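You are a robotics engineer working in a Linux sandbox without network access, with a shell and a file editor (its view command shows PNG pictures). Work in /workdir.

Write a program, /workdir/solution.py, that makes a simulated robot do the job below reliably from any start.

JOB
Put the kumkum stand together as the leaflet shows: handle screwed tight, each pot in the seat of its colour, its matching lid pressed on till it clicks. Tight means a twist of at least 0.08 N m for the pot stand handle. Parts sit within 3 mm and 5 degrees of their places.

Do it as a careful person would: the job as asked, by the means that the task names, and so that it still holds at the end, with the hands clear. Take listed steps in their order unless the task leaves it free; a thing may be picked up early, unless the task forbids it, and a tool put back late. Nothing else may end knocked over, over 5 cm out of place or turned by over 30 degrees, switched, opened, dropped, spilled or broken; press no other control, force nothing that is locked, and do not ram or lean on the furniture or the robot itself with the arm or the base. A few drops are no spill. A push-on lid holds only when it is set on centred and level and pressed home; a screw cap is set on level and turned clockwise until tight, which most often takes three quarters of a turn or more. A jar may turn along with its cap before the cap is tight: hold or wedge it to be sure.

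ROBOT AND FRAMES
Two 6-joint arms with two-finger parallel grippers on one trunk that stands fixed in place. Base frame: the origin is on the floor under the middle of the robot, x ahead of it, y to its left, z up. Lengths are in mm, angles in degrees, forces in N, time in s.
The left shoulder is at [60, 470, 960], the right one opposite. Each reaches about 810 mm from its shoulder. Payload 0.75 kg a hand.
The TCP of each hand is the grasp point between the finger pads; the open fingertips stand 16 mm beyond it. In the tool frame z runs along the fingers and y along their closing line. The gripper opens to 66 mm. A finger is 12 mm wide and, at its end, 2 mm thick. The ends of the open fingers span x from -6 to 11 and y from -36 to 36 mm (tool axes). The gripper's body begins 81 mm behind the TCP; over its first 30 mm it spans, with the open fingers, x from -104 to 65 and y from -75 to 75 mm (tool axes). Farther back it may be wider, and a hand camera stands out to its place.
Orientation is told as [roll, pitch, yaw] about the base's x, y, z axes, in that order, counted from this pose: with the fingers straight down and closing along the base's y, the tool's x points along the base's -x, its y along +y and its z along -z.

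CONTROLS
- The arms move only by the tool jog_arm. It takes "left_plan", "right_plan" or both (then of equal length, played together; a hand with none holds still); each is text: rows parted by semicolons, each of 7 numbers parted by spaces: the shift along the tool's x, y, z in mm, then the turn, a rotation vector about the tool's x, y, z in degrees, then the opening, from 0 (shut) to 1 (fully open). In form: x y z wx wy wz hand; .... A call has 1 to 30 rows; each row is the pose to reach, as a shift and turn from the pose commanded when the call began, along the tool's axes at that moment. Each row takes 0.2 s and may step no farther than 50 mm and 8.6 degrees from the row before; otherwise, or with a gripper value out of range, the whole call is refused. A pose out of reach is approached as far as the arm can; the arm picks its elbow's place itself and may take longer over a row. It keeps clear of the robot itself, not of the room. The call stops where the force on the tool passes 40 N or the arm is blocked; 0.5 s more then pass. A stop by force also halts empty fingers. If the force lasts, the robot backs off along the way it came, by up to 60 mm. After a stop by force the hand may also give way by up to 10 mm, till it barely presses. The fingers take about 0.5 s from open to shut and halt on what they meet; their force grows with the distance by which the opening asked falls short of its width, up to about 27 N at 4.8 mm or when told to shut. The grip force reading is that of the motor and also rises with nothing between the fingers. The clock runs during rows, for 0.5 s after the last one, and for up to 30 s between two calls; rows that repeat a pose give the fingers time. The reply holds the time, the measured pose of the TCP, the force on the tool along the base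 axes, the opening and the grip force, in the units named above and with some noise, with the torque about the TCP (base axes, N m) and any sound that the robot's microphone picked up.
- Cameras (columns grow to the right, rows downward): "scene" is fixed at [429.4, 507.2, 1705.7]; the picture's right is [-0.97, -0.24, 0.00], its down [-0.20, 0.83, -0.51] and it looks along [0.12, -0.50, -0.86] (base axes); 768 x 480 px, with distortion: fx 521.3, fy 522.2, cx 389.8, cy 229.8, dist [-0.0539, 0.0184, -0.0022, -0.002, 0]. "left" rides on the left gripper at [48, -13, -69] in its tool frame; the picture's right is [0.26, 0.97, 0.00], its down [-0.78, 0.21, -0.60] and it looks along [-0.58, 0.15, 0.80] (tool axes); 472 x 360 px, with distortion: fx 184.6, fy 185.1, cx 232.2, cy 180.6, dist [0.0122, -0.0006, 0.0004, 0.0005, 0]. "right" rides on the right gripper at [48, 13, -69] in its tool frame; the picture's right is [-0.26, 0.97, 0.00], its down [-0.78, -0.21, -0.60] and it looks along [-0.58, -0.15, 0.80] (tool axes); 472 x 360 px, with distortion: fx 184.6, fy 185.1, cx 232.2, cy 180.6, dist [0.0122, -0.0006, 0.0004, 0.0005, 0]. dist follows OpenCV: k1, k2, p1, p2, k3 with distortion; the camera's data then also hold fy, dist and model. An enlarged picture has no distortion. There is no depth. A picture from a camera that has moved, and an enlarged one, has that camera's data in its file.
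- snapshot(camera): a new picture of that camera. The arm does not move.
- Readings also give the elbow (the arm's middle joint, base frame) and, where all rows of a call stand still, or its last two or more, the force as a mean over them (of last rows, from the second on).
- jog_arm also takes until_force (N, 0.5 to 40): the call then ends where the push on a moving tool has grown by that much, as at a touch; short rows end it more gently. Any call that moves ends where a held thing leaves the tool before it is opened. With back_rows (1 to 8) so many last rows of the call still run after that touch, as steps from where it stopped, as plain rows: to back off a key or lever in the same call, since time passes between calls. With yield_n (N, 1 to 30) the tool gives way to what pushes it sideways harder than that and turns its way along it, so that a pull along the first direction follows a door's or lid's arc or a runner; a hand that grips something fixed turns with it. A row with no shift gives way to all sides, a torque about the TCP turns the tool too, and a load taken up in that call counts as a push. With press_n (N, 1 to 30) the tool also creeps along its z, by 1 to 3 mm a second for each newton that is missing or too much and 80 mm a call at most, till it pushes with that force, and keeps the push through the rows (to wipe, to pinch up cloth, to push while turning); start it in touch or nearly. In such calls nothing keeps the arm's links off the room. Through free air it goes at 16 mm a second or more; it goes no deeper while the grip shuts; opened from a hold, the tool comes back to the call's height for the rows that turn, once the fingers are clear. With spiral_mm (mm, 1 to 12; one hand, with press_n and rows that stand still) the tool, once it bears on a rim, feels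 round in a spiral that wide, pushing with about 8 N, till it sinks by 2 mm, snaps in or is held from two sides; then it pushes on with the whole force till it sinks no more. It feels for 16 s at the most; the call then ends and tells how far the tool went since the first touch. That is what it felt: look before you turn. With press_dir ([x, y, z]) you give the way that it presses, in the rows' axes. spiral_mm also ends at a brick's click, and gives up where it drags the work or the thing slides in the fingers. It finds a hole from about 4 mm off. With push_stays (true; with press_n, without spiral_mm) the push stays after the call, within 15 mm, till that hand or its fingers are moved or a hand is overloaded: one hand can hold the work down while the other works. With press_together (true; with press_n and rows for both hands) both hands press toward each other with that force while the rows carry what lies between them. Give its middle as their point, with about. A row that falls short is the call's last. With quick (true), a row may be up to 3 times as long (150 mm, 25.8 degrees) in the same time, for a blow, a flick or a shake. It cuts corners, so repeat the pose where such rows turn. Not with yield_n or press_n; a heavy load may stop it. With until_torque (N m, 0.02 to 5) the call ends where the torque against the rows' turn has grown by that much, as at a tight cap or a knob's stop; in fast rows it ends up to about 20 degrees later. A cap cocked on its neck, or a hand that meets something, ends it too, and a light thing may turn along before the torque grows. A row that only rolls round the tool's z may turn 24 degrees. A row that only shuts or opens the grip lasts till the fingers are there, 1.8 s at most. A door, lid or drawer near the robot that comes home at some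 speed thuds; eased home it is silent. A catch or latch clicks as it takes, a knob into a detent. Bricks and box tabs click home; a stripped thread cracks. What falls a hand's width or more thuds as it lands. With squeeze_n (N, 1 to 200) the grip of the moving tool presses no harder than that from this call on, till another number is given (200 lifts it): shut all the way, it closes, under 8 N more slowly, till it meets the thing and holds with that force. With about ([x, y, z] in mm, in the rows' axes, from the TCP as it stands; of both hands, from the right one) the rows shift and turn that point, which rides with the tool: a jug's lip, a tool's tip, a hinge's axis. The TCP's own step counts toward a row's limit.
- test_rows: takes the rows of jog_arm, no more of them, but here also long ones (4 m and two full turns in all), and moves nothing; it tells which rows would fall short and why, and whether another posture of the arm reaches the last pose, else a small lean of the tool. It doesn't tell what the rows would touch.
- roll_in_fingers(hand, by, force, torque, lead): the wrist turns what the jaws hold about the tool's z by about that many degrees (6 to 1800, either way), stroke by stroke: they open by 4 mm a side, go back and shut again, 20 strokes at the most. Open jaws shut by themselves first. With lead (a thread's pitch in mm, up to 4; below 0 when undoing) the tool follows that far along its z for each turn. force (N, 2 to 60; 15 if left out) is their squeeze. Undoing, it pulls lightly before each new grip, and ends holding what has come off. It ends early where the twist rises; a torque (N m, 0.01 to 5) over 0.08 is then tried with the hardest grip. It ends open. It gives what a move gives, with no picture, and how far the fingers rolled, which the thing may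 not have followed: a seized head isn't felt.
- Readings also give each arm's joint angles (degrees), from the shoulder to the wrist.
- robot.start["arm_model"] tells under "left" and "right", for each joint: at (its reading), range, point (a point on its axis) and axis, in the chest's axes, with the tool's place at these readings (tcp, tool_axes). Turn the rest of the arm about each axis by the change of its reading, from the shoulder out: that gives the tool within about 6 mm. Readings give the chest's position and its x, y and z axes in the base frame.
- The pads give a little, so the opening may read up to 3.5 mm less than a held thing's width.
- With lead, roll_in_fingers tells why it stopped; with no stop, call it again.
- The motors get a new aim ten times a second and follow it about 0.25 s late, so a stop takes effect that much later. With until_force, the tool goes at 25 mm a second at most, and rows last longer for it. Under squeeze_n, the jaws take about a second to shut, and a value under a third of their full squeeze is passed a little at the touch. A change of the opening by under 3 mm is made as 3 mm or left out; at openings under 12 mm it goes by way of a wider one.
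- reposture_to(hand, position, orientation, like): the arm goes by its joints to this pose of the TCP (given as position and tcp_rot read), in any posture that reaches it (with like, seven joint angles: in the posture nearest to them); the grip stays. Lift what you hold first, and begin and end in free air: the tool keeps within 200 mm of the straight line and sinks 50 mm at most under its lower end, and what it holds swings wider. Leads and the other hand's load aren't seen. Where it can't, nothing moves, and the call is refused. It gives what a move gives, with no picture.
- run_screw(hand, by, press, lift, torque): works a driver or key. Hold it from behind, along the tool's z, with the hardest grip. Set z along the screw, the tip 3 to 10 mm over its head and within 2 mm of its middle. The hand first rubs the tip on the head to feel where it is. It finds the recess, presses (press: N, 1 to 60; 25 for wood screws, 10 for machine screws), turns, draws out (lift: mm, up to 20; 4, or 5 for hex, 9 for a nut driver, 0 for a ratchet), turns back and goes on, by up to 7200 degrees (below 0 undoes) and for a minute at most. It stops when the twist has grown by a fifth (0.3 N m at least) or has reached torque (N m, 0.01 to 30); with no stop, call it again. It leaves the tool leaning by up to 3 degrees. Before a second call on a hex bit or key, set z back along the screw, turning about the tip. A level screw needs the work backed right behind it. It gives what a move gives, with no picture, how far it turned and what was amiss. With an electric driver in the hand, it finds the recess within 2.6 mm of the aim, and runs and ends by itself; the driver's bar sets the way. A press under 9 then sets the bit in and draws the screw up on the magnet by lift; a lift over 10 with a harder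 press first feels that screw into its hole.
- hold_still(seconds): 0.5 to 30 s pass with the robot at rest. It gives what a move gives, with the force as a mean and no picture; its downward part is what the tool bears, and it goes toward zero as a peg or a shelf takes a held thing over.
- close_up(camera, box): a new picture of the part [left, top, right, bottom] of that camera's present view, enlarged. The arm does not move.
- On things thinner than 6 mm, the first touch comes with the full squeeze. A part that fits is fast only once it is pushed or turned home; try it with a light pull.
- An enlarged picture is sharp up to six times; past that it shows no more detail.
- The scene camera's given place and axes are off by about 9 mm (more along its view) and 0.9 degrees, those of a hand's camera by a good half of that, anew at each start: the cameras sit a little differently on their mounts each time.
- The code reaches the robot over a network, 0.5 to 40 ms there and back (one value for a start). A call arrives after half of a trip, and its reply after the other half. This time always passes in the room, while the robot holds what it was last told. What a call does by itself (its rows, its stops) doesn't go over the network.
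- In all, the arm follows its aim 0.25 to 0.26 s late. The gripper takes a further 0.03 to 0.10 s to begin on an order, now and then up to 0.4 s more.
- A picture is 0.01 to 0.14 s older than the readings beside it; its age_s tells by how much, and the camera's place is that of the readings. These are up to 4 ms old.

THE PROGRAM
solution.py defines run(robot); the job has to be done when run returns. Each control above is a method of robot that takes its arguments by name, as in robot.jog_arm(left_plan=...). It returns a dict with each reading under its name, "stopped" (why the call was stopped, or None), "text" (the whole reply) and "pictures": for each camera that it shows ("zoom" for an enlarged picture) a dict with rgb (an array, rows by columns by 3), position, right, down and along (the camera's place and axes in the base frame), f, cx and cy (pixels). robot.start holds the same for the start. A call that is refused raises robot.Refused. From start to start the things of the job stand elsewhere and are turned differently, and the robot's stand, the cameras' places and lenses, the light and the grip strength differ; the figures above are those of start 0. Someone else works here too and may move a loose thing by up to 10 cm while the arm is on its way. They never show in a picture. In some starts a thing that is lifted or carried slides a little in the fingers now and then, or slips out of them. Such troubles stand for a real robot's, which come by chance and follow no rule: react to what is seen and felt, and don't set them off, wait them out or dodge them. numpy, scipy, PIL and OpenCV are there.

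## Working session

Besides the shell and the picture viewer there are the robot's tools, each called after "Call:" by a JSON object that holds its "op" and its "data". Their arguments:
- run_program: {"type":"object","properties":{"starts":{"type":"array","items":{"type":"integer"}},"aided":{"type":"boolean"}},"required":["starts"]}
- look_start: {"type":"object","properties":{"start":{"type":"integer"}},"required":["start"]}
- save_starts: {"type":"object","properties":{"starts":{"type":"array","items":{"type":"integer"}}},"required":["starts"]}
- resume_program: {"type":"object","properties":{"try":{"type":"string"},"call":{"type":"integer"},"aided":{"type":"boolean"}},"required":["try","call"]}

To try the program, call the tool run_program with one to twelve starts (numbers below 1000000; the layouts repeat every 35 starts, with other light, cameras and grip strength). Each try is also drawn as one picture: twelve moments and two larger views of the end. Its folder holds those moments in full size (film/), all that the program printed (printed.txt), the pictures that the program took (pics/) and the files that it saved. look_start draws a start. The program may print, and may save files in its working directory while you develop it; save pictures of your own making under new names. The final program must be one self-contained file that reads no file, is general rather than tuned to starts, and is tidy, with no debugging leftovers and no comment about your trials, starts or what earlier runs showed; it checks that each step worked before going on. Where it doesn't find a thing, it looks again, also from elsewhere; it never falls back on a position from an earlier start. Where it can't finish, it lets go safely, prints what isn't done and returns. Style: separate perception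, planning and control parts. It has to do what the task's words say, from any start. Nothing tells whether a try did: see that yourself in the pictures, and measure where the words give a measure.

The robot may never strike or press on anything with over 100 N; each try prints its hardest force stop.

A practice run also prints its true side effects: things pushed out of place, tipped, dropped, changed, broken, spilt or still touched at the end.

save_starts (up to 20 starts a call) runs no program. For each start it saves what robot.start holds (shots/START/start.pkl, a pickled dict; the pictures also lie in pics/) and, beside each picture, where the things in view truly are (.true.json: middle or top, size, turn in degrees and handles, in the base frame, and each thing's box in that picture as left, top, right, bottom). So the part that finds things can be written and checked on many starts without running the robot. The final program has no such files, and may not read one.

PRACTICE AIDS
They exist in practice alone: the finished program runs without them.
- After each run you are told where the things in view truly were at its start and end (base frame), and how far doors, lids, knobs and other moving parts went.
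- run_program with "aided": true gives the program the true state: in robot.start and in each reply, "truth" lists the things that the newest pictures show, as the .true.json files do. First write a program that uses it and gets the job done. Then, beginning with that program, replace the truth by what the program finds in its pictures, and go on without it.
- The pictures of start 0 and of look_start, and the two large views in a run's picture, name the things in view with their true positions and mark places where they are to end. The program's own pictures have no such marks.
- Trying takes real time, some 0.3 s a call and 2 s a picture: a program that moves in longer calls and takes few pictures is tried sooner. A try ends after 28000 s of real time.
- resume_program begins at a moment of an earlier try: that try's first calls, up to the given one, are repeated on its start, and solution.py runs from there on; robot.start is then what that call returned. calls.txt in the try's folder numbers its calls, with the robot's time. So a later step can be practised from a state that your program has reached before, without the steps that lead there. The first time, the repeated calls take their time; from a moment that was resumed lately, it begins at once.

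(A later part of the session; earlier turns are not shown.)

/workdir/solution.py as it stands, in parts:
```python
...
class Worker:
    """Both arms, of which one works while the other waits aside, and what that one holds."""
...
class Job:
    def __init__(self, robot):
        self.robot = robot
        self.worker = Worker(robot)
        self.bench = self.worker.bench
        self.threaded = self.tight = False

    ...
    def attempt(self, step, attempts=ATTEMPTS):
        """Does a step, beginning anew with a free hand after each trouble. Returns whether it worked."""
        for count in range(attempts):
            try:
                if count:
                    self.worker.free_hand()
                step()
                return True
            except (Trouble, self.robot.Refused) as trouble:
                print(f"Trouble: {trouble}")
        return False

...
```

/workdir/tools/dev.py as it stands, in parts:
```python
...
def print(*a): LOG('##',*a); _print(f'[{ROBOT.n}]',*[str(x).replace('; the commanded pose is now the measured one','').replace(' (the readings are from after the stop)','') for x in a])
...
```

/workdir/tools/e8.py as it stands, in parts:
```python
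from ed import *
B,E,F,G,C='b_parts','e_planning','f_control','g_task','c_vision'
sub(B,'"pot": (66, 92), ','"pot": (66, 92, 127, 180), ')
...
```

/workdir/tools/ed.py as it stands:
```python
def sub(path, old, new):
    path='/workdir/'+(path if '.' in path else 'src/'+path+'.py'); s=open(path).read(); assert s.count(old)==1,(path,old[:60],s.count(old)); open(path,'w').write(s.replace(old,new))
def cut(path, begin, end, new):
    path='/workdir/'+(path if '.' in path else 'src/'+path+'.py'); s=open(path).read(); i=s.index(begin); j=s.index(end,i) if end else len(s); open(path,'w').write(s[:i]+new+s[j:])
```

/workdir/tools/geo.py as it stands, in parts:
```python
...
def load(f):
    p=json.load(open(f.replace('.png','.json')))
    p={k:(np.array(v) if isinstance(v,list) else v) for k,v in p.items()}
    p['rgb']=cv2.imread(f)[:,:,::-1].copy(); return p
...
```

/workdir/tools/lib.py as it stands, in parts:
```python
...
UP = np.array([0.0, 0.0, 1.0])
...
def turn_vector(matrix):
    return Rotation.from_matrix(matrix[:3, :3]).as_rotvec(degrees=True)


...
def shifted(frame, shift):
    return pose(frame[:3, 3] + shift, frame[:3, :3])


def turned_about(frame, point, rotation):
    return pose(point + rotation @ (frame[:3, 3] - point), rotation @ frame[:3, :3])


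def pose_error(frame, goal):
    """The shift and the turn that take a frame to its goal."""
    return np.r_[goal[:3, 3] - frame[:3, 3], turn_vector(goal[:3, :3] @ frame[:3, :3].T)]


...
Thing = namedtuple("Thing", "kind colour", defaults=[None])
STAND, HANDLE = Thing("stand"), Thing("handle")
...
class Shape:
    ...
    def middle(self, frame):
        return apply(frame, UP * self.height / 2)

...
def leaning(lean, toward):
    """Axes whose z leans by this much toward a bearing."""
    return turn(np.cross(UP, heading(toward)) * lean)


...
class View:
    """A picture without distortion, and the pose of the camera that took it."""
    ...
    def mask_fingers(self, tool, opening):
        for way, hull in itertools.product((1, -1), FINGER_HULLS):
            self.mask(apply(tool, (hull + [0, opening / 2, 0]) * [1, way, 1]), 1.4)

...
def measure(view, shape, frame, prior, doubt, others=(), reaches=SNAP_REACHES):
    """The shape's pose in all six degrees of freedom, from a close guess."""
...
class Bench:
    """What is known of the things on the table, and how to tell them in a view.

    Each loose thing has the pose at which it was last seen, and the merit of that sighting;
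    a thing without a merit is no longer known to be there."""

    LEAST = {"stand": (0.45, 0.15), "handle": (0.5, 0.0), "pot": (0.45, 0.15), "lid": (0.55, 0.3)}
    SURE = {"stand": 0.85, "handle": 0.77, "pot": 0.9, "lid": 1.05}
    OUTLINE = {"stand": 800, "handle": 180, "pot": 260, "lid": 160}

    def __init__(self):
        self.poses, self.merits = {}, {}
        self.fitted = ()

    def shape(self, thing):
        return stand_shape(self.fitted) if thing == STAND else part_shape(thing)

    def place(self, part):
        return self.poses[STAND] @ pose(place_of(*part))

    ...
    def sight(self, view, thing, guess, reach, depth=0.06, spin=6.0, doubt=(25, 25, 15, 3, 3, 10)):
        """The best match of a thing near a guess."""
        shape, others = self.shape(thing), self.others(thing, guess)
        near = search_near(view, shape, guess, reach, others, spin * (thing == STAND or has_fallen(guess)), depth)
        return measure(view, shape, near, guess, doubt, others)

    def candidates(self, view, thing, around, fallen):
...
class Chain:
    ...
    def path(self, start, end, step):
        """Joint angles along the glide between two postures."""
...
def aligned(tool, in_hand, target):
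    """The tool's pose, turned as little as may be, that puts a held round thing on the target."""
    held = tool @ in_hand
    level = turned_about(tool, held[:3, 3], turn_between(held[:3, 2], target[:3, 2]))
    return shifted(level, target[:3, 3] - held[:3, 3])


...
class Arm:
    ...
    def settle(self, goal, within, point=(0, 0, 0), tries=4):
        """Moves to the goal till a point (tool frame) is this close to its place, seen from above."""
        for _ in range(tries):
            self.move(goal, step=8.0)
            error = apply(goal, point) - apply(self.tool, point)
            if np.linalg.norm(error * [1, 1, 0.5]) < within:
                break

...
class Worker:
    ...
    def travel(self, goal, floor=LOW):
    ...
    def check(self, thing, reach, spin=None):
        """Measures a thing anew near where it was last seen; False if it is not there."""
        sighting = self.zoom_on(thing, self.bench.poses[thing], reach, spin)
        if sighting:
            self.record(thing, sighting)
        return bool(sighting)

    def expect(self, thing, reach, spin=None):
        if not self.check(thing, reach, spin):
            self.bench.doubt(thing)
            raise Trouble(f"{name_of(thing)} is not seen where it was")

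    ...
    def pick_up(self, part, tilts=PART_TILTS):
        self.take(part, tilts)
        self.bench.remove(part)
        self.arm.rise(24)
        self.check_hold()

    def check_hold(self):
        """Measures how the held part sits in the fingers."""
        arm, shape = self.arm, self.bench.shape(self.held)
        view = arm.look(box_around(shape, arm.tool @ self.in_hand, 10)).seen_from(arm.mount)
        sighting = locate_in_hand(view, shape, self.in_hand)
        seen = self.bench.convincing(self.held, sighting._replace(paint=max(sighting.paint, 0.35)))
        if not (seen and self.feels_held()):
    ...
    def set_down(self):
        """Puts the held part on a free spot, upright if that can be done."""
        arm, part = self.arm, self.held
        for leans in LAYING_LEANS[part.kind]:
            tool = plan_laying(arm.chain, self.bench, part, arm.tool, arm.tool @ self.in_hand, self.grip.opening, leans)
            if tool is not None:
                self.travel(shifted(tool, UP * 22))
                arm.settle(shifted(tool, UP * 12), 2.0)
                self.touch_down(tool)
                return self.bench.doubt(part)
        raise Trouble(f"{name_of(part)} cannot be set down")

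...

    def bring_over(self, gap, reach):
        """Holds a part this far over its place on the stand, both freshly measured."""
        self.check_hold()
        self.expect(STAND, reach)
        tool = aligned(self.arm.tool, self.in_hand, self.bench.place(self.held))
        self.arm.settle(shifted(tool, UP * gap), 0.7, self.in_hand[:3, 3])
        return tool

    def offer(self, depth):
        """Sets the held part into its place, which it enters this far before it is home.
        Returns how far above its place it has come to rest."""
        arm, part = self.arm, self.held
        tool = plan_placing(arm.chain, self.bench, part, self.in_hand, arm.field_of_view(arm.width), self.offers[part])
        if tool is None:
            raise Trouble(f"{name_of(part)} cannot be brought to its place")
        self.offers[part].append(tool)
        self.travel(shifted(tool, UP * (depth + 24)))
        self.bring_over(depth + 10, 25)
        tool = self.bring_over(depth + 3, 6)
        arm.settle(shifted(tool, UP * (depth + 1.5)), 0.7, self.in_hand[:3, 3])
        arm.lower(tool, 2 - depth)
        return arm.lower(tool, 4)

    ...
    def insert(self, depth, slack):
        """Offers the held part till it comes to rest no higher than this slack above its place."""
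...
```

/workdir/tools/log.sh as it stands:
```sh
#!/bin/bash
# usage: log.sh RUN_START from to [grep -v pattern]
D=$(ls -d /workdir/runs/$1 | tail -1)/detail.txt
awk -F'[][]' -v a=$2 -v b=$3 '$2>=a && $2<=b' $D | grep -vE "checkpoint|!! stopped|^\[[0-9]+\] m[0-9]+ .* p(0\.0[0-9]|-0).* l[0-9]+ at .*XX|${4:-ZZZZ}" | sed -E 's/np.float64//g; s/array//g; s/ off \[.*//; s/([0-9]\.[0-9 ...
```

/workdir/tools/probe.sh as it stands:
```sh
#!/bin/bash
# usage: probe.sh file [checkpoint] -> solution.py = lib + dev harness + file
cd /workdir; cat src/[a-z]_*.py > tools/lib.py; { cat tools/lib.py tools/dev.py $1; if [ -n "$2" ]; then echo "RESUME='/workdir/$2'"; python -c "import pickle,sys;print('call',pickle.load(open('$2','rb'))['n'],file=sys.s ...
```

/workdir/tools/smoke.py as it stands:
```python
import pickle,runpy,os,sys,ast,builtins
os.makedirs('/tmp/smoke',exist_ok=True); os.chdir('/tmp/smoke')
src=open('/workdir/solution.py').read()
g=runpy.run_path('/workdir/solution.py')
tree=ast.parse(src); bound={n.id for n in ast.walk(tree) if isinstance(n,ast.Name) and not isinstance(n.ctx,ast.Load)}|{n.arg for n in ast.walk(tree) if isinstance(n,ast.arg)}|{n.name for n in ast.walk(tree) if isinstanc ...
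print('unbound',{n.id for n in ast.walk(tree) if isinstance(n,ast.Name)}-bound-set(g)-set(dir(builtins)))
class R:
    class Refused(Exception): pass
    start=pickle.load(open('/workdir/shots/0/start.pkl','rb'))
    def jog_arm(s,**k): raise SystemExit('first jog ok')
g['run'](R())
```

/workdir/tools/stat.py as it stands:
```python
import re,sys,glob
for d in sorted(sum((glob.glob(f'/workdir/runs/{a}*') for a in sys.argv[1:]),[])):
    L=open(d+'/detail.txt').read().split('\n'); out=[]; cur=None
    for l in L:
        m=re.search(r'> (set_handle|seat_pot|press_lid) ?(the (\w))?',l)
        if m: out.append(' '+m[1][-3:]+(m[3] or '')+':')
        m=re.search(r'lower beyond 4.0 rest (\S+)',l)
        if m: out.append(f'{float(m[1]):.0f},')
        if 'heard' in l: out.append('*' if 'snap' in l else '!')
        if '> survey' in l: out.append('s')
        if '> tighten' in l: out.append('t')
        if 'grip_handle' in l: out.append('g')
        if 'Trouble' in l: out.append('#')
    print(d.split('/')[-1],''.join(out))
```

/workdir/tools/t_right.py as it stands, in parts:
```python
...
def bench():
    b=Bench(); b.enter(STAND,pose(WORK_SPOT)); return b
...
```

View /workdir/view/a.png

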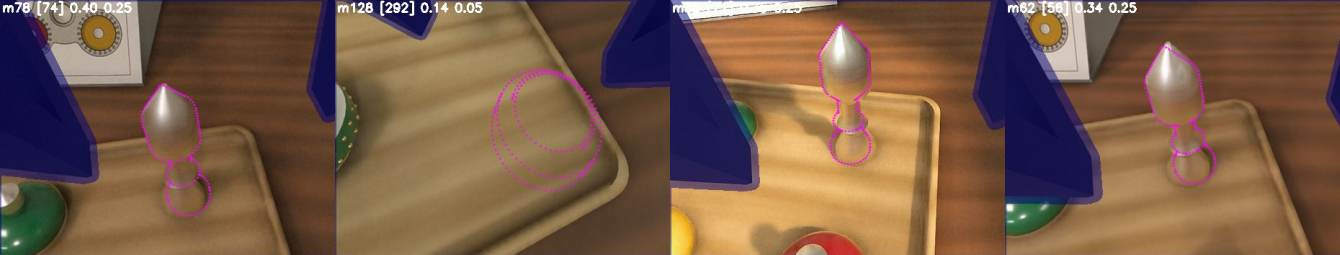

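```bash
cd /workdir/tools; cat > t_h.py <<'EOF'
import pickle,sys,time
sys.path.insert(0,'/workdir/tools')
from lib import *
np.set_printoptions(suppress=True,precision=1)
for r,n in(('051_start31',74),('051_start34',71),('050_start25',56)):
    v=[v for v in pickle.load(open(f'/workdir/runs/{r}/views.pkl','rb')) if v['n']==n][0]
    b=Bench()
    for k,f in v['poses'].items(): b.poses[Thing(*k)]=f; b.merits[Thing(*k)]=1.
    view=View(v['pic'],v['tool']@v['mount']); view.mask_fingers(v['tool'],v['width']); g=b.poses[HANDLE]
    s=b.sight(view,HANDLE,g,30); s2=b.sight(view,HANDLE,s.frame,6); sh=b.shape(HANDLE); t=time.time()
    L=[measure(view,sh,turned_about(s.frame,sh.middle(s.frame),leaning(4,a)),s.frame,(25,25,15,3,3,10)) for a in range(0,360,90)]; t=time.time()-t
    M=[b.sight(view,HANDLE,turned_about(s.frame,sh.middle(s.frame),leaning(4,a)),6) for a in range(0,360,90)]
    best=max(L+M+[s2],key=merit)
    print(r,turn_vector(g)[:2],f'{s.support:.2f} again {s2.support:.2f}',[round(float(x.support),2) for x in L],[round(float(x.support),2) for x in M],pose_error(s.frame,best.frame),round(t,1))
EOF
python t_h.py
```

```text
051_start31 [-2.3 -2.9] 0.40 again 0.46 [0.67, 0.4, 0.41, 0.67] [0.68, 0.37, 0.39, 0.68] [-2.6  3.2 -0.6  2.5  2.4 -0.2] 0.1
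051_start34 [3.  1.7] 0.35 again 0.80 [0.8, 0.8, 0.8, 0.39] [0.69, 0.8, 0.8, 0.25] [-4.7 -3.7  4.  -2.5 -1.3  0.1] 0.1
050_start25 [-5.6 -0.7] 0.34 again 0.41 [0.73, 0.32, 0.34, 0.73] [0.73, 0.27, 0.31, 0.72] [-4.9  3.   2.5  3.3  2.7  0.5] 0.1
```

```bash
cd /workdir/tools; cat > e10.py <<'EOF'
from ed import *
sub('c_vision','''        """The best match of a thing near a guess."""''','''        """The best match of a thing near a guess. A fair match is also tried leaning a little."""''')
sub('c_vision','''        return measure(view, shape, near, guess, doubt, others)
''','''        sightings = [measure(view, shape, near, guess, doubt, others)]
        if shape.is_round and 0.28 < sightings[0].support < 0.58:
            near = sightings[0].frame
            leans = [turned_about(near, shape.middle(near), leaning(4, toward)) for toward in range(0, 360, 90)]
            sightings += [measure(view, shape, frame, guess, doubt, others) for frame in leans]
        return max(sightings, key=merit)
''')
EOF
python e10.py; cd ..; tools/probe.sh tools/none.py; python tools/smoke.py | tail -3; cd tools; python t_h.py | cut -c1-50
```

```text
unbound set()
051_start31 [-2.3 -2.9] 0.67 again 0.68 [0.68, 0.6
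051_start34 [3.  1.7] 0.80 again 0.80 [0.8, 0.8, 0
050_start25 [-5.6 -0.7] 0.73 again 0.73 [0.73, 0.7first jog ok
```

Call:
{"op": "run_program", "data": {"starts": [35,36,37,39,40,41]}}

```text
start 35: the program ran to its end; ended at 793 s after 506 calls; force stops 0; side effects: none; picture: runs/052_start35/film.png
truly, at the start (base frame, mm): three-seat pot stand middle [553.0, 32.0, 754.0], turned -115.0 degrees; red powder pot middle [536.0, 302.0, 762.0], turned -96.0 degrees; yellow powder pot middle [614.0, 294.0, 762.0], turned -96.0 degrees; green powder pot middle [527.0, 212.0, 762.0], turned -96.0 degrees; pot stand handle middle [616.0, -244.0, 791.0], turned -80.0 degrees; red pot lid middle [539.0, -258.0, 763.0], turned -80.0 degrees; yellow pot lid middle [523.0, -169.0, 763.0], turned -80.0 degrees; green pot lid middle [600.0, -155.0, 763.0], turned -80.0 degrees; pot lid tray middle [568.0, -207.0, 748.0], turned -80.0 degrees; rosewood cloth box middle [617.0, 865.0, 768.0], turned -90.0 degrees
truly, at the end (base frame, mm): three-seat pot stand middle [305.0, 1.0, 754.0], turned 152.0 degrees; red powder pot middle [364.0, 15.0, 768.0], turned 131.0 degrees; yellow powder pot middle [283.0, 57.0, 768.0], turned -159.0 degrees; pot stand handle middle [311.0, 13.0, 803.0], turned -152.0 degrees; red pot lid middle [364.0, 15.0, 797.0], turned -108.0 degrees; powder pot tray middle [569.0, 253.0, 746.0], turned -96.0 degrees; pot lid tray middle [566.0, -207.0, 748.0], turned -81.0 degrees
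[62] Trouble: the left arm stopped: stopped in row 17 (left hand): the held thing left the tool
[506] The kumkum stand is put together.
[506] real 868

start 36: the program ran to its end; ended at 893 s after 569 calls; force stops 0; side effects: none; picture: runs/052_start36/film.png
truly, at the start (base frame, mm): three-seat pot stand middle [550.0, -16.0, 754.0], turned -92.0 degrees; red powder pot middle [482.0, 245.0, 762.0], turned -90.0 degrees; yellow powder pot middle [560.0, 245.0, 762.0], turned -90.0 degrees; green powder pot middle [482.0, 155.0, 762.0], turned -90.0 degrees; pot stand handle middle [572.0, -311.0, 791.0], turned -100.0 degrees; red pot lid middle [495.0, -298.0, 763.0], turned -100.0 degrees; yellow pot lid middle [510.0, -209.0, 763.0], turned -100.0 degrees; green pot lid middle [587.0, -222.0, 763.0], turned -100.0 degrees; powder pot tray middle [520.0, 200.0, 746.0], turned -90.0 degrees; pot lid tray middle [540.0, -260.0, 748.0], turned -100.0 degrees
truly, at the end (base frame, mm): three-seat pot stand middle [326.0, 20.0, 754.0], turned -86.0 degrees; red powder pot middle [283.0, 64.0, 768.0], turned -160.0 degrees; yellow powder pot middle [289.0, -28.0, 768.0], turned -51.0 degrees; green powder pot middle [366.0, 23.0, 768.0], turned 155.0 degrees; pot stand handle middle [313.0, 20.0, 803.0], turned -19.0 degrees; red pot lid middle [283.0, 64.0, 797.0], turned -132.0 degrees; yellow pot lid middle [289.0, -28.0, 797.0], turned -70.0 degrees; green pot lid middle [366.0, 23.0, 797.0], turned 9.0 degrees; pot lid tray middle [538.0, -260.0, 748.0], turned -100.0 degrees; powder pot tray middle [520.0, 200.0, 746.0], turned -90.0 degrees
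[221] Trouble: the stand is not seen where it was
[569] The kumkum stand is put together.
[569] real 989

start 37: the program ran to its end; ended at 926 s after 597 calls; force stops 0; side effects: none; picture: runs/052_start37/film.png
truly, at the start (base frame, mm): three-seat pot stand middle [529.0, -3.0, 754.0], turned -102.0 degrees; red powder pot middle [477.0, 244.0, 762.0], turned -89.0 degrees; yellow powder pot middle [554.0, 246.0, 762.0], turned -89.0 degrees; green powder pot middle [478.0, 154.0, 762.0], turned -89.0 degrees; pot stand handle middle [553.0, -278.0, 791.0], turned -104.0 degrees; red pot lid middle [477.0, -259.0, 763.0], turned -104.0 degrees; yellow pot lid middle [500.0, -172.0, 763.0], turned -104.0 degrees; green pot lid middle [575.0, -191.0, 763.0], turned -104.0 degrees; pot lid tray middle [525.0, -225.0, 748.0], turned -104.0 degrees; powder pot tray middle [515.0, 200.0, 746.0], turned -89.0 degrees
truly, at the end (base frame, mm): three-seat pot stand middle [296.0, 3.0, 754.0], turned 156.0 degrees; red powder pot middle [354.0, 21.0, 768.0], turned 154.0 degrees; yellow powder pot middle [271.0, 58.0, 768.0], turned -154.0 degrees; green powder pot middle [280.0, -33.0, 768.0], turned 19.0 degrees; pot stand handle middle [302.0, 15.0, 803.0], turned -116.0 degrees; red pot lid middle [354.0, 21.0, 797.0], turned 9.0 degrees; yellow pot lid middle [271.0, 58.0, 797.0], turned -148.0 degrees; green pot lid middle [280.0, -33.0, 797.0], turned -58.0 degrees; pot lid tray middle [525.0, -225.0, 748.0], turned -105.0 degrees; powder pot tray middle [515.0, 200.0, 746.0], turned -89.0 degrees
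[58] Trouble: the right arm stopped: stopped in row 13 (right hand): the held thing left the tool
[597] The kumkum stand is put together.
[597] real 989

start 39: the program ran to its end; ended at 739 s after 499 calls; force stops 0; side effects: none; picture: runs/052_start39/film.png
truly, at the start (base frame, mm): three-seat pot stand middle [491.0, -26.0, 754.0], turned -89.0 degrees; red powder pot middle [420.0, 237.0, 762.0], turned -85.0 degrees; yellow powder pot middle [498.0, 244.0, 762.0], turned -85.0 degrees; green powder pot middle [428.0, 148.0, 762.0], turned -85.0 degrees; pot stand handle middle [507.0, -291.0, 791.0], turned -97.0 degrees; red pot lid middle [430.0, -281.0, 763.0], turned -97.0 degrees; yellow pot lid middle [441.0, -192.0, 763.0], turned -97.0 degrees; green pot lid middle [518.0, -201.0, 763.0], turned -97.0 degrees; powder pot tray middle [462.0, 196.0, 746.0], turned -85.0 degrees; pot lid tray middle [473.0, -241.0, 748.0], turned -97.0 degrees; kumkum stand leaflet middle [722.0, -7.0, 873.0], turned -86.0 degrees
truly, at the end (base frame, mm): three-seat pot stand middle [327.0, 24.0, 754.0], turned -85.0 degrees; red powder pot middle [284.0, 66.0, 768.0], turned -140.0 degrees; yellow powder pot middle [292.0, -26.0, 768.0], turned -38.0 degrees; green powder pot middle [367.0, 28.0, 768.0], turned 164.0 degrees; pot stand handle middle [314.0, 23.0, 803.0], turned -54.0 degrees; red pot lid middle [284.0, 66.0, 797.0], turned -10.0 degrees; yellow pot lid middle [292.0, -26.0, 797.0], turned -107.0 degrees; green pot lid middle [367.0, 28.0, 797.0], turned -135.0 degrees; pot lid tray middle [472.0, -241.0, 748.0], turned -97.0 degrees; powder pot tray middle [462.0, 196.0, 746.0], turned -85.0 degrees
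[499] The kumkum stand is put together.
[499] real 802

start 40: the program ran to its end; ended at 678 s after 434 calls; force stops 0; side effects: none; picture: runs/052_start40/film.png
truly, at the start (base frame, mm): three-seat pot stand middle [481.0, -32.0, 754.0], turned -88.0 degrees; red powder pot middle [430.0, 235.0, 762.0], turned -83.0 degrees; yellow powder pot middle [507.0, 245.0, 762.0], turned -83.0 degrees; green powder pot middle [441.0, 146.0, 762.0], turned -83.0 degrees; pot stand handle middle [531.0, -295.0, 791.0], turned -89.0 degrees; red pot lid middle [453.0, -296.0, 763.0], turned -89.0 degrees; yellow pot lid middle [452.0, -206.0, 763.0], turned -89.0 degrees; green pot lid middle [530.0, -205.0, 763.0], turned -89.0 degrees; pot lid tray middle [491.0, -250.0, 748.0], turned -89.0 degrees; powder pot tray middle [473.0, 196.0, 746.0], turned -83.0 degrees
truly, at the end (base frame, mm): three-seat pot stand middle [311.0, 12.0, 754.0], turned -89.0 degrees; red powder pot middle [271.0, 58.0, 768.0], turned -137.0 degrees; yellow powder pot middle [271.0, -35.0, 768.0], turned 29.0 degrees; green powder pot middle [351.0, 12.0, 768.0], turned 169.0 degrees; pot stand handle middle [297.0, 12.0, 803.0], turned -45.0 degrees; red pot lid middle [271.0, 58.0, 797.0], turned -122.0 degrees; yellow pot lid middle [271.0, -35.0, 797.0], turned -68.0 degrees; green pot lid middle [351.0, 12.0, 797.0], turned 25.0 degrees; pot lid tray middle [491.0, -250.0, 748.0], turned -89.0 degrees; powder pot tray middle [473.0, 196.0, 746.0], turned -83.0 degrees
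[434] The kumkum stand is put together.
[434] real 765

start 41: the program ran to its end; ended at 783 s after 511 calls; force stops 1, the hardest at 45 N; side effects: none; picture: runs/052_start41/film.png
truly, at the start (base frame, mm): three-seat pot stand middle [533.0, 13.0, 754.0], turned -98.0 degrees; red powder pot middle [486.0, 310.0, 762.0], turned -99.0 degrees; yellow powder pot middle [563.0, 298.0, 762.0], turned -99.0 degrees; green powder pot middle [472.0, 222.0, 762.0], turned -99.0 degrees; pot stand handle middle [563.0, -256.0, 791.0], turned -96.0 degrees; red pot lid middle [486.0, -247.0, 763.0], turned -96.0 degrees; yellow pot lid middle [496.0, -158.0, 763.0], turned -96.0 degrees; green pot lid middle [573.0, -166.0, 763.0], turned -96.0 degrees; powder pot tray middle [517.0, 260.0, 746.0], turned -99.0 degrees; pot lid tray middle [528.0, -207.0, 748.0], turned -96.0 degrees
truly, at the end (base frame, mm): three-seat pot stand middle [336.0, 12.0, 754.0], turned -90.0 degrees; red powder pot middle [296.0, 58.0, 768.0], turned -147.0 degrees; yellow powder pot middle [296.0, -34.0, 768.0], turned -75.0 degrees; green powder pot middle [376.0, 12.0, 768.0], turned 2.0 degrees; pot stand handle middle [323.0, 12.0, 803.0], turned -54.0 degrees; red pot lid middle [296.0, 58.0, 797.0], turned -138.0 degrees; yellow pot lid middle [296.0, -34.0, 797.0], turned -80.0 degrees; green pot lid middle [376.0, 12.0, 797.0], turned -128.0 degrees; powder pot tray middle [516.0, 258.0, 746.0], turned -99.0 degrees; pot lid tray middle [528.0, -207.0, 748.0], turned -97.0 degrees
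[193] Trouble: the left arm stopped: stopped in row 5 (left hand): the held thing left the tool
[203] Trouble: the left arm stopped: stopped in row 6 (left hand): the force on the tool passed its limit at 45 N
[307] Trouble: the left arm stopped: stopped in row 9 (left hand): the held thing left the tool
[511] The kumkum stand is put together.
[511] real 861
```

```bash
cd /workdir; python tools/stat.py 052; W=135 tools/log.sh 052_start41 184 204 "settle| m[0-9]+ .* s0.[0-3]" | head -40; for p in 051_start29:55 052_start35:62 052_start37:58; do r=${p%:*}; n=${p#*:}; W=110 tools/log.sh $r $((n-3)) $((n+22)) "settle|route|grasp| m[0-9]+ " | grep -E "grip|width|record|carry" | head -7; done
```

```text
052_start35 ssssss#s dle:s11,5,ggggtgt potr:s0, poty:0, potg:2, lidg:s3,* lidy:2,* lidr:2,*
052_start36 sssss dle:11,3,ggggt potr:s#sssssss potr:s0, poty:gt-0, potg:1, lidg:s-0,* lidy:3,* lidr:1,*
052_start37 sssssss#s dle:10,4,ggggtgtgt potr:s1, poty:-0, potg:gt1, lidg:s3,* lidy:2,* lidr:2,*
052_start39 ss dle:5,ggggt potr:s0, poty:gt-0, potg:1, lidg:s3,* lidy:3,* lidr:3,*
052_start40 ss dle:5,ggggt potr:s3, poty:1, potg:2, lidg:s0,* lidy:2,* lidr:3,*
052_start41 sss dle:s4,ggggt potr:s## potr:s-0, poty:0, potg:# potg:s3,3, lidg:s2,* lidy:3,* lidr:2,*
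[185] grip 65.9 0.1
[186] m229 red r23 s0.83 p0.81 l409 at [477.7 305.7 744.8] d [-7.8 -0.8 -1.2 -0.3 1.5 -3.7]
[186] record the red pot 1.24 [477.6 305.7 744.8] -2
[186] grasp (([477.7, 305.6, 773. ]), 12, ([20. , 30.7, 106.3, 6.4, 31.7, -21.7]))
[188] m230 red r23 s0.91 p0.78 l395 at [477.7 305.3 744.6] d [0.1 -0.4 -0.2 -0.1 0.1 0. ]
[188] record the red pot 1.30 [477.7 305.3 744.5] -2
[189] grip 65.9 0.1
[192] grip 45.4 33.0
[193] width 45.4 35.5
[193] ## Trouble: the left arm stopped: stopped in row 5 (left hand): the held thing left the tool; the commanded pose is now the measu
[193] > free_hand 
[195] > set_down 
[195] route [[486, 301, 817], [342, 259, 801]] 0.0s
[202] lower beyond -7.3 rest 11.2 err [0.4 -0.2 -11.2 -0. -0.3 -0.3]
[203] ## Trouble: the left arm stopped: stopped in row 6 (left hand): the force on the tool passed its limit at 45 N (the readings are 
[203] > free_hand 
[53] grip 7.0 33.0
[55] width 7.2 0.0
[57] grip 20.0 0.0
[59] grip 66.0 0.0
[63] record the stand 1.28 [482.1 -27.6 740.1] -3
[63] > carry_stand 
[66] grip 66.0 0.0
[60] grip 7.0 33.5
[62] width 7.0 0.0
[64] grip 20.0 0.2
[66] grip 65.5 0.0
[70] record the stand 1.26 [419.4 29. 740.1] -28
[70] > carry_stand 
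[72] grip 65.5 0.1
[56] grip 7.0 29.8
[58] width 7.0 0.0
[60] grip 19.8 0.0
[62] grip 65.6 0.0
[66] record the stand 1.32 [459.6 -31.3 739.9] -35
[66] > carry_stand 
[68] grip 65.6 0.0
```

```bash
cd /workdir; W=125 tools/log.sh 052_start36 196 290 "settle|route|grasp|grip| m[0-9]+ (red|green|yellow|None)" | grep -v -E "stand s0.[0-2]" | head -34; cd tools; python - <<'EOF'
import glob,cv2,numpy as np
P=sorted(glob.glob('/workdir/runs/052_start35/pics/*.png')); print(P[-3:])
cv2.imwrite('/workdir/view/a.png',np.hstack([cv2.imread(p)[::-1,::-1][:360,:472] for p in P[-2:]]))
EOF
```

```text
[198] m270 stand s0.55 p0.62 l1828 at [291.6 19.1 739.3] d [0. 0.5 -0.7 0.8 -1.1 0.6]
[198] m271 stand s0.54 p0.62 l1828 at [291.6 19.1 739.3] d [-0.7 -1.5 -0.7 0.8 -1.1 0.7]
[199] m272 stand s0.58 p0.62 l1822 at [291.6 19.2 739.2] d [0. 0.1 -0.1 0.2 0. 0. ]
[199] record the stand 0.89 [290.2 17. 740. ] 1
[199] > pick_up the red pot
[199] > take the red pot
[202] record the red pot 1.18 [483.9 239.2 744.4] -2
[204] record the red pot 1.31 [483.4 238.5 744.1] -2
[210] > offer 
[215] m277 stand s0.61 p0.59 l740 at [289.2 15.8 738.8] d [-0.9 -1.2 -1.3 -0.1 0.3 0.3]
[215] record the stand 0.90 [288.5 14.8 739.7] 2
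[221] m279 stand s0.41 p0.38 l864 at [289. 13.9 739.1] d [0.5 -1. -0.6 0.1 -0.1 0.6]
[221] ## Trouble: the stand is not seen where it was
[221] > free_hand 
[223] > search ['stand']
[223] > survey ['stand'] [288.5 14.8 745. ]
[227] m280 stand s0.56 p0.46 l630 at [288. 13.9 741.5] d [-2.9 2. 1.5 -0.1 0. -1.9]
[227] m281 stand s0.36 p0.37 l1006 at [567.7 -233.6 727. ] d [29.5 -29.9 -13. -0.5 -2.6 1.4]
[228] > survey ['stand'] [288.5 14.8 745. ]
[231] m283 stand s0.53 p0.61 l694 at [286.1 10.4 744.2] d [-1.9 1.6 4.2 -1. -2. 1. ]
[231] m284 stand s0.51 p-0.07 l684 at [286.1 10.4 744.2] d [4.3 -3.3 4.2 -0.8 -2.2 -6.1]
[231] > survey ['stand'] [510. 220. 745.]
[234] > survey ['stand'] [510. -240. 745.]
[237] > survey ['stand'] [510. -10. 745.]
[239] > survey ['stand'] [330. -150. 745.]
[241] m287 stand s0.87 p0.71 l606 at [289.9 14.6 740.7] d [-2.2 1. 0.7 -0.3 0. 0. ]
[241] m288 stand s0.41 p0.36 l1020 at [318. -30.7 740.8] d [-1.9 0.9 0.8 -0.8 -0.9 0.3]
[242] m289 stand s0.38 p0.37 l1006 at [317.9 -30.7 740.9] d [-0.2 0. 0.1 -0.3 -0.2 0. ]
[242] > survey ['stand'] [330. 150. 745.]
[245] m290 stand s0.52 p0.51 l812 at [288.1 14.5 741.8] d [-0.9 1.7 1.8 -0.7 -0.5 -0.3]
[245] m291 stand s0.51 p-0.06 l808 at [288.6 14.6 741.4] d [-0.4 0.2 1.4 -0.2 -1.2 -0. ]
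[246] m292 stand s0.59 p0.53 l824 at [288.3 14.4 740.7] d [0.2 -0.2 -1. 0.5 0.4 0.1]
[246] record the stand 0.85 [288.1 14.6 740.6] 2
[246] > set_down 
['/workdir/runs/052_start35/pics/535_zoom.png', '/workdir/runs/052_start35/pics/553_zoom.png', '/workdir/runs/052_start35/pics/554_zoom.png']
```

View /workdir/view/a.png

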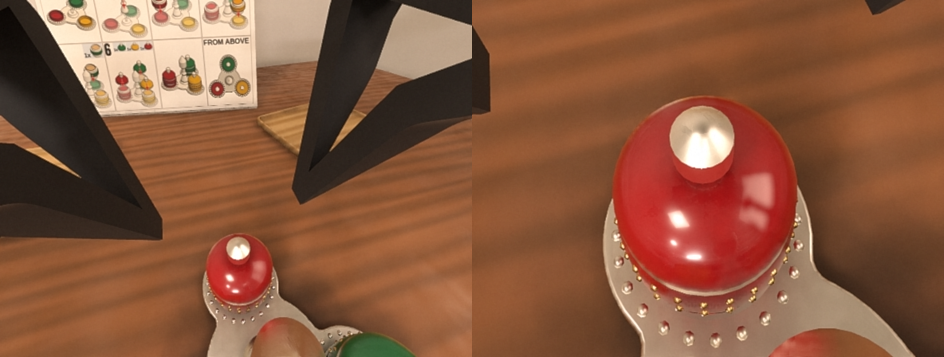

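```bash
cd /workdir/tools; cat > e10.py <<'EOF'
from ed import *
sub('g_task','''                self.travel(shifted(tool, UP * 22))
                arm.settle(shifted(tool, UP * 12), 2.0)
''','''                self.travel(shifted(tool, UP * 32))
                arm.settle(shifted(tool, UP * 24), 2.0)
''')
sub('c_vision','OUTLINE = {"stand": 800','OUTLINE = {"stand": 600')
cut('g_task','    def bring_over','    def offer','''    def bring_over(self, gap):
        """Holds a part this far over its place. Returns the tool's pose that would put it home."""
        tool = aligned(self.arm.tool, self.in_hand, self.bench.place(self.held))
        self.arm.settle(shifted(tool, UP * gap), 0.7, self.in_hand[:3, 3])
        return tool

''')
sub('g_task','''        self.bring_over(depth + 10, 25)
        tool = self.bring_over(depth + 3, 6)
        arm.settle(shifted(tool, UP * (depth + 1.5)), 0.7, self.in_hand[:3, 3])
''','''        self.check_hold()
        self.expect(STAND, 25)
        self.bring_over(depth + 10)
        self.check_hold()
        self.check(STAND, 6)
        self.bring_over(depth + 3)
        tool = self.bring_over(depth + 1.5)
''')
sub('g_task','''        """Sets the held part into its place, which it enters this far before it is home.
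        Returns how far above its place it has come to rest."""''','''        """Sets the held part into its place, which it enters this far before it is home; both are
        measured twice on the way. Returns how far above its place it has come to rest."""''')
EOF
python e10.py; cd ..; tools/probe.sh tools/none.py; python tools/smoke.py | tail -3
```

```text
unbound set()first jog ok
```

Call:
{"op": "run_program", "data": {"starts": [42,45,46,47,48,49]}}

```text
start 42: the program ran to its end; ended at 773 s after 492 calls; force stops 0; side effects: none; picture: runs/053_start42/film.png
truly, at the start (base frame, mm): three-seat pot stand middle [551.0, -84.0, 754.0], turned -96.0 degrees; red powder pot middle [482.0, 195.0, 762.0], turned -90.0 degrees; yellow powder pot middle [560.0, 195.0, 762.0], turned -90.0 degrees; green powder pot middle [482.0, 105.0, 762.0], turned -90.0 degrees; pot stand handle middle [584.0, -326.0, 791.0], turned -88.0 degrees; red pot lid middle [506.0, -328.0, 763.0], turned -88.0 degrees; yellow pot lid middle [504.0, -239.0, 763.0], turned -88.0 degrees; green pot lid middle [582.0, -236.0, 763.0], turned -88.0 degrees; powder pot tray middle [520.0, 150.0, 746.0], turned -90.0 degrees; pot lid tray middle [543.0, -282.0, 748.0], turned -88.0 degrees
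truly, at the end (base frame, mm): three-seat pot stand middle [338.0, 2.0, 754.0], turned -98.0 degrees; red powder pot middle [304.0, 52.0, 768.0], turned -129.0 degrees; yellow powder pot middle [292.0, -39.0, 768.0], turned -45.0 degrees; green powder pot middle [377.0, -3.0, 768.0], turned 144.0 degrees; pot stand handle middle [324.0, 3.0, 803.0], turned -54.0 degrees; red pot lid middle [304.0, 52.0, 797.0], turned -7.0 degrees; yellow pot lid middle [292.0, -39.0, 797.0], turned -64.0 degrees; green pot lid middle [377.0, -3.0, 797.0], turned 39.0 degrees; pot lid tray middle [541.0, -282.0, 748.0], turned -89.0 degrees; powder pot tray middle [520.0, 150.0, 746.0], turned -90.0 degrees
[492] The kumkum stand is put together.
[492] real 838

start 45: the program ran to its end; ended at 658 s after 418 calls; force stops 0; side effects: none; picture: runs/053_start45/film.png
truly, at the start (base frame, mm): three-seat pot stand middle [489.0, -33.0, 754.0], turned -84.0 degrees; red powder pot middle [432.0, 245.0, 762.0], turned -90.0 degrees; yellow powder pot middle [510.0, 245.0, 762.0], turned -90.0 degrees; green powder pot middle [432.0, 155.0, 762.0], turned -90.0 degrees; pot stand handle middle [510.0, -316.0, 791.0], turned -105.0 degrees; red pot lid middle [434.0, -297.0, 763.0], turned -105.0 degrees; yellow pot lid middle [457.0, -210.0, 763.0], turned -105.0 degrees; green pot lid middle [532.0, -229.0, 763.0], turned -105.0 degrees; pot lid tray middle [482.0, -263.0, 748.0], turned -105.0 degrees; powder pot tray middle [470.0, 200.0, 746.0], turned -90.0 degrees; kumkum stand leaflet middle [758.0, -40.0, 873.0], turned -78.0 degrees
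truly, at the end (base frame, mm): three-seat pot stand middle [317.0, 19.0, 754.0], turned -89.0 degrees; red powder pot middle [277.0, 64.0, 768.0], turned -156.0 degrees; yellow powder pot middle [279.0, -28.0, 768.0], turned 13.0 degrees; green powder pot middle [357.0, 20.0, 768.0], turned 146.0 degrees; pot stand handle middle [304.0, 19.0, 803.0], turned -41.0 degrees; red pot lid middle [277.0, 64.0, 797.0], turned -20.0 degrees; yellow pot lid middle [279.0, -28.0, 797.0], turned -72.0 degrees; green pot lid middle [357.0, 20.0, 797.0], turned 4.0 degrees; pot lid tray middle [482.0, -262.0, 748.0], turned -105.0 degrees; powder pot tray middle [470.0, 200.0, 746.0], turned -90.0 degrees
[418] The kumkum stand is put together.
[418] real 704

start 46: the program ran to its end; ended at 720 s after 453 calls; force stops 0; side effects: none; picture: runs/053_start46/film.png
truly, at the start (base frame, mm): three-seat pot stand middle [528.0, -17.0, 754.0], turned -86.0 degrees; red powder pot middle [481.0, 243.0, 762.0], turned -93.0 degrees; yellow powder pot middle [559.0, 238.0, 762.0], turned -93.0 degrees; green powder pot middle [476.0, 153.0, 762.0], turned -93.0 degrees; pot stand handle middle [579.0, -307.0, 791.0], turned -96.0 degrees; red pot lid middle [502.0, -299.0, 763.0], turned -96.0 degrees; yellow pot lid middle [511.0, -209.0, 763.0], turned -96.0 degrees; green pot lid middle [589.0, -218.0, 763.0], turned -96.0 degrees; pot lid tray middle [544.0, -258.0, 748.0], turned -96.0 degrees; powder pot tray middle [517.0, 195.0, 746.0], turned -93.0 degrees
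truly, at the end (base frame, mm): three-seat pot stand middle [327.0, 21.0, 754.0], turned -91.0 degrees; red powder pot middle [288.0, 67.0, 768.0], turned -144.0 degrees; yellow powder pot middle [287.0, -24.0, 768.0], turned 3.0 degrees; green powder pot middle [367.0, 21.0, 768.0], turned 120.0 degrees; pot stand handle middle [314.0, 21.0, 803.0], turned -45.0 degrees; red pot lid middle [288.0, 67.0, 797.0], turned 11.0 degrees; yellow pot lid middle [287.0, -24.0, 797.0], turned -69.0 degrees; green pot lid middle [367.0, 21.0, 797.0], turned 7.0 degrees; pot lid tray middle [543.0, -258.0, 748.0], turned -96.0 degrees; powder pot tray middle [517.0, 195.0, 746.0], turned -93.0 degrees
[453] The kumkum stand is put together.
[453] real 761

start 47: the program ran to its end; ended at 826 s after 543 calls; force stops 0; side effects: none; picture: runs/053_start47/film.png
truly, at the start (base frame, mm): three-seat pot stand middle [533.0, -69.0, 754.0], turned -113.0 degrees; red powder pot middle [476.0, 194.0, 762.0], turned -92.0 degrees; yellow powder pot middle [554.0, 191.0, 762.0], turned -92.0 degrees; green powder pot middle [473.0, 104.0, 762.0], turned -92.0 degrees; pot stand handle middle [559.0, -348.0, 791.0], turned -97.0 degrees; red pot lid middle [481.0, -339.0, 763.0], turned -97.0 degrees; yellow pot lid middle [491.0, -249.0, 763.0], turned -97.0 degrees; green pot lid middle [569.0, -258.0, 763.0], turned -97.0 degrees; powder pot tray middle [512.0, 148.0, 746.0], turned -92.0 degrees; pot lid tray middle [524.0, -298.0, 748.0], turned -97.0 degrees
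truly, at the end (base frame, mm): three-seat pot stand middle [302.0, 10.0, 754.0], turned 154.0 degrees; red powder pot middle [360.0, 25.0, 768.0], turned 151.0 degrees; yellow powder pot middle [278.0, 66.0, 768.0], turned -145.0 degrees; green powder pot middle [284.0, -26.0, 768.0], turned 30.0 degrees; pot stand handle middle [307.0, 22.0, 803.0], turned 97.0 degrees; red pot lid middle [360.0, 25.0, 797.0], turned -109.0 degrees; yellow pot lid middle [278.0, 66.0, 797.0], turned -22.0 degrees; green pot lid middle [284.0, -26.0, 797.0], turned -51.0 degrees; pot lid tray middle [524.0, -298.0, 748.0], turned -97.0 degrees; powder pot tray middle [512.0, 148.0, 746.0], turned -92.0 degrees
[125] Trouble: the handle does not go into its place
[543] The kumkum stand is put together.
[543] real 885

start 48: the program ran to its end; ended at 811 s after 533 calls; force stops 0; side effects: none; picture: runs/053_start48/film.png
truly, at the start (base frame, mm): three-seat pot stand middle [472.0, -12.0, 754.0], turned -107.0 degrees; red powder pot middle [432.0, 245.0, 762.0], turned -90.0 degrees; yellow powder pot middle [510.0, 245.0, 762.0], turned -90.0 degrees; green powder pot middle [432.0, 155.0, 762.0], turned -90.0 degrees; pot stand handle middle [524.0, -314.0, 791.0], turned -106.0 degrees; red pot lid middle [449.0, -292.0, 763.0], turned -106.0 degrees; yellow pot lid middle [474.0, -205.0, 763.0], turned -106.0 degrees; green pot lid middle [549.0, -227.0, 763.0], turned -106.0 degrees; pot lid tray middle [498.0, -259.0, 748.0], turned -106.0 degrees; powder pot tray middle [470.0, 200.0, 746.0], turned -90.0 degrees; kumkum stand leaflet middle [745.0, -36.0, 873.0], turned -87.0 degrees
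truly, at the end (base frame, mm): three-seat pot stand middle [313.0, 2.0, 754.0], turned 153.0 degrees; red powder pot middle [372.0, 17.0, 768.0], turned 88.0 degrees; yellow powder pot middle [290.0, 57.0, 768.0], turned -161.0 degrees; green powder pot middle [295.0, -34.0, 768.0], turned -34.0 degrees; pot stand handle middle [319.0, 14.0, 803.0], turned -148.0 degrees; red pot lid middle [372.0, 17.0, 797.0], turned -140.0 degrees; yellow pot lid middle [290.0, 57.0, 797.0], turned -21.0 degrees; green pot lid middle [295.0, -34.0, 797.0], turned -74.0 degrees; pot lid tray middle [497.0, -259.0, 748.0], turned -106.0 degrees; powder pot tray middle [470.0, 200.0, 746.0], turned -90.0 degrees
[533] The kumkum stand is put together.
[533] real 853

start 49: the program ran to its end; ended at 712 s after 462 calls; force stops 0; side effects: none; picture: runs/053_start49/film.png
truly, at the start (base frame, mm): three-seat pot stand middle [530.0, -14.0, 754.0], turned -106.0 degrees; red powder pot middle [486.0, 242.0, 762.0], turned -87.0 degrees; yellow powder pot middle [564.0, 245.0, 762.0], turned -87.0 degrees; green powder pot middle [491.0, 152.0, 762.0], turned -87.0 degrees; pot stand handle middle [564.0, -298.0, 791.0], turned -90.0 degrees; red pot lid middle [486.0, -298.0, 763.0], turned -90.0 degrees; yellow pot lid middle [486.0, -208.0, 763.0], turned -90.0 degrees; green pot lid middle [564.0, -208.0, 763.0], turned -90.0 degrees; powder pot tray middle [527.0, 199.0, 746.0], turned -87.0 degrees; pot lid tray middle [524.0, -253.0, 748.0], turned -90.0 degrees
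truly, at the end (base frame, mm): three-seat pot stand middle [310.0, 3.0, 754.0], turned 155.0 degrees; red powder pot middle [368.0, 20.0, 768.0], turned 157.0 degrees; yellow powder pot middle [285.0, 58.0, 768.0], turned -143.0 degrees; green powder pot middle [293.0, -34.0, 768.0], turned -20.0 degrees; pot stand handle middle [315.0, 15.0, 803.0], turned -142.0 degrees; red pot lid middle [368.0, 20.0, 797.0], turned -111.0 degrees; yellow pot lid middle [285.0, 58.0, 797.0], turned -138.0 degrees; green pot lid middle [293.0, -34.0, 797.0], turned -47.0 degrees; pot lid tray middle [524.0, -253.0, 748.0], turned -90.0 degrees; powder pot tray middle [527.0, 199.0, 746.0], turned -87.0 degrees
[462] The kumkum stand is put together.
[462] real 741
```

```bash
cd /workdir; python tools/stat.py 053; W=125 tools/log.sh 053_start47 72 126 "settle|route|grasp|grip|record" | grep -v -E "^\[7[0-4]\]" | head -24; grep -E "grip_handle|twist" runs/053_start47/detail.txt | sed -E 's/np.float64//g; s/([0-9]\.[0-9]{3})[0-9]+/\1/g' | awk '/twist/{printf "%s ", $3; next}{printf "| %s ", $3}'
```

```text
053_start42 sssss dle:4,ggggt potr:s-0, poty:0, potg:7,8, lidg:s0,* lidy:2,* lidr:1,*
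053_start45 ss dle:4,ggggt potr:s-0, poty:0, potg:1, lidg:s0,* lidy:2,* lidr:2,*
053_start46 sssss dle:4,ggggt potr:s-0, poty:1, potg:1, lidg:s5,* lidy:3,* lidr:3,*
053_start47 sss dle:10,10,10,# dle:s4,ggggtgt potr:1, poty:1, potg:8, lidg:s2,* lidy:2,* lidr:1,*
053_start48 ss dle:4,ggggtgt potr:s8, poty:0, potg:gt1, lidg:s2,* lidy:1,* lidr:2,*
053_start49 sssss-2, dle:4,ggggtgt potr:1, poty:0, potg:1, lidg:s2,* lidy:2,* lidr:2,*
[75] m141 stand s0.86 p0.80 l1188 at [311.4 13.9 739.8] d [-0.2 0.6 -0.7 -0. -0.1 -0.1]
[77] m142 None r12 s0.87 p0.25 l210 at [14.8 -0. 66.6] d [0. 0. 0.1 -0.1 0.1 0.1]
[78] m143 stand s0.88 p0.79 l1138 at [311.2 14. 740.2] d [-0.1 0. 0.4 -0.1 0.1 0. ]
[87] lower beyond -9.0 rest 11.3 err [-0.2 -1.3 -11.3 -0.4 0. -0.2]
[88] lower beyond 4.0 rest 10.5 err [-2.8 -6.2 -10.5 -2. 0.9 -0.1]
[89] > offer 
[92] m144 None r12 s0.44 p0.25 l184 at [13.1 1.2 63.5] d [-1.7 1.3 -3.1 0.5 -2.9 -0.4]
[92] m145 None r12 s0.47 p0.25 l214 at [19.5 -0.4 66.2] d [4.7 -0.4 -0.4 -0.1 1.3 0.1]
[92] m146 None r12 s0.93 p0.25 l223 at [22.3 -0.6 64.2] d [-3.9 -0.6 1.9 0.4 -4.4 -0.7]
[92] m147 None r12 s0.38 p0.25 l176 at [-5.2 6.6 71.5] d [-7.9 6.6 3.1 -0.8 1.6 0.1]
[92] m148 None r12 s0.46 p0.25 l214 at [28. -0.5 59.2] d [-8.5 -0.4 3.6 0.5 -6.4 -1.3]
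[92] m149 None r12 s0.37 p0.25 l146 at [-7.7 7.8 72.2] d [1.8 7.8 4.5 -1.3 0.7 -1. ]
[93] m150 stand s0.84 p0.76 l1170 at [310.5 14.3 740. ] d [-0.8 0.4 -0.1 0. -0.2 -0.1]
[96] m151 None r12 s0.91 p0.25 l223 at [22.3 -0.6 64.1] d [-0. 0. -0.1 0. -0.1 -0. ]
[97] m152 stand s0.86 p0.66 l1072 at [310.6 14. 740.4] d [0.2 -0.3 0.4 -0.1 -0.1 -0.1]
[103] lower beyond -9.0 rest 11.2 err [0.2 -0.3 -11.2 -0.1 0.1 -0.1]
[104] lower beyond 4.0 rest 9.6 err [0.1 -7.2 -9.6 -1.9 0.8 -0.2]
[105] > offer 
[107] m153 None r12 s0.45 p0.25 l230 at [27.7 -1.1 65.5] d [5.3 -0.5 1.4 0. 2.9 0. ]
[107] m154 None r12 s0.48 p0.25 l230 at [27.5 -1.5 65. ] d [5.2 -0.8 1. 0.3 1.7 -0.5]
[107] m155 None r12 s0.87 p0.25 l224 at [30. -0.3 61. ] d [-3.1 0.3 2.7 -0.2 -3.5 0.4]
[107] m156 None r12 s0.33 p0.25 l216 at [5.4 3.7 66.3] d [-5.2 4.4 -1.3 -0.9 1.8 0.6]
[107] m157 None r12 s0.52 p0.25 l208 at [36. 0.5 52.9] d [-6.3 1.2 2.5 -0.1 -5.9 0.1]
[107] m158 None r12 s0.33 p0.25 l156 at [-8. 1.8 69.1] d [-6.4 2.4 0.6 -0.7 2. -0.1]
0.015 | ((-0.011), 0.011 | ((-0.055), -0.010 | ((-0.047), 0.034 | ((-0.274), 0.201 0.211 0.015 | ((79.603), 0.162 0.162 
```

```bash
cd /workdir/tools; cat > e10.py <<'EOF'
from ed import *
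sub('g_task','''        """Does a step, beginning anew with a free hand after each trouble. Returns whether it worked."""''','''        """Does a step, beginning anew with a free hand whatever goes wrong. Returns whether it worked."""''')
sub('g_task','except (Trouble, self.robot.Refused) as trouble:','except Exception as trouble:')
sub('g_task','''        self.robot = robot
        self.worker = Worker(robot)''','''        self.worker = Worker(robot)''')
EOF
python e10.py; cd ..; cat src/[a-z]_*.py > solution.py; python tools/smoke.py | tail -3; awk 'length>120' solution.py | wc -l; grep -n -i -E "trial|start [0-9]|run [0-9]|debug|todo|open\(|pickle|truth" solution.py; head -24 solution.py; grep -n -B3 "^# ------" solution.py | grep -v -E "# |^--" | awk -F'[-:]' '{print $1":"length($0)-length($1)-1}' | tr '\n' ' '
```

```text
unbound set()
0
"""Puts the kumkum stand together: handle screwed tight, each pot in its seat, each lid clicked on.

Perception fits the parts' known shapes to the pictures of the hand cameras. Planning turns their
poses into grasps, viewpoints and free ways. Control moves the arms and checks every step by
sight, feel and sound.
"""

import copy
import functools
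import heapq
import itertools
import re
from collections import namedtuple

import cv2
import numpy as np
from scipy.spatial.transform import Rotation


# ----------------------------------------------------------------------------------------
# Geometry (mm and degrees; a pose is a 4 x 4 matrix)
# ----------------------------------------------------------------------------------------

UP = np.array([0.0, 0.0, 1.0])
17:44 18:0 19:0 94:76 95:0 96:0 331:111 332:0 333:0 787:115 788:0 789:0 897:31 898:0 899:0 1186:15 1187:0 1188:0 1397:48 1398:0 1399:0 1689:34 1690:0 1691:0 first jog ok
```

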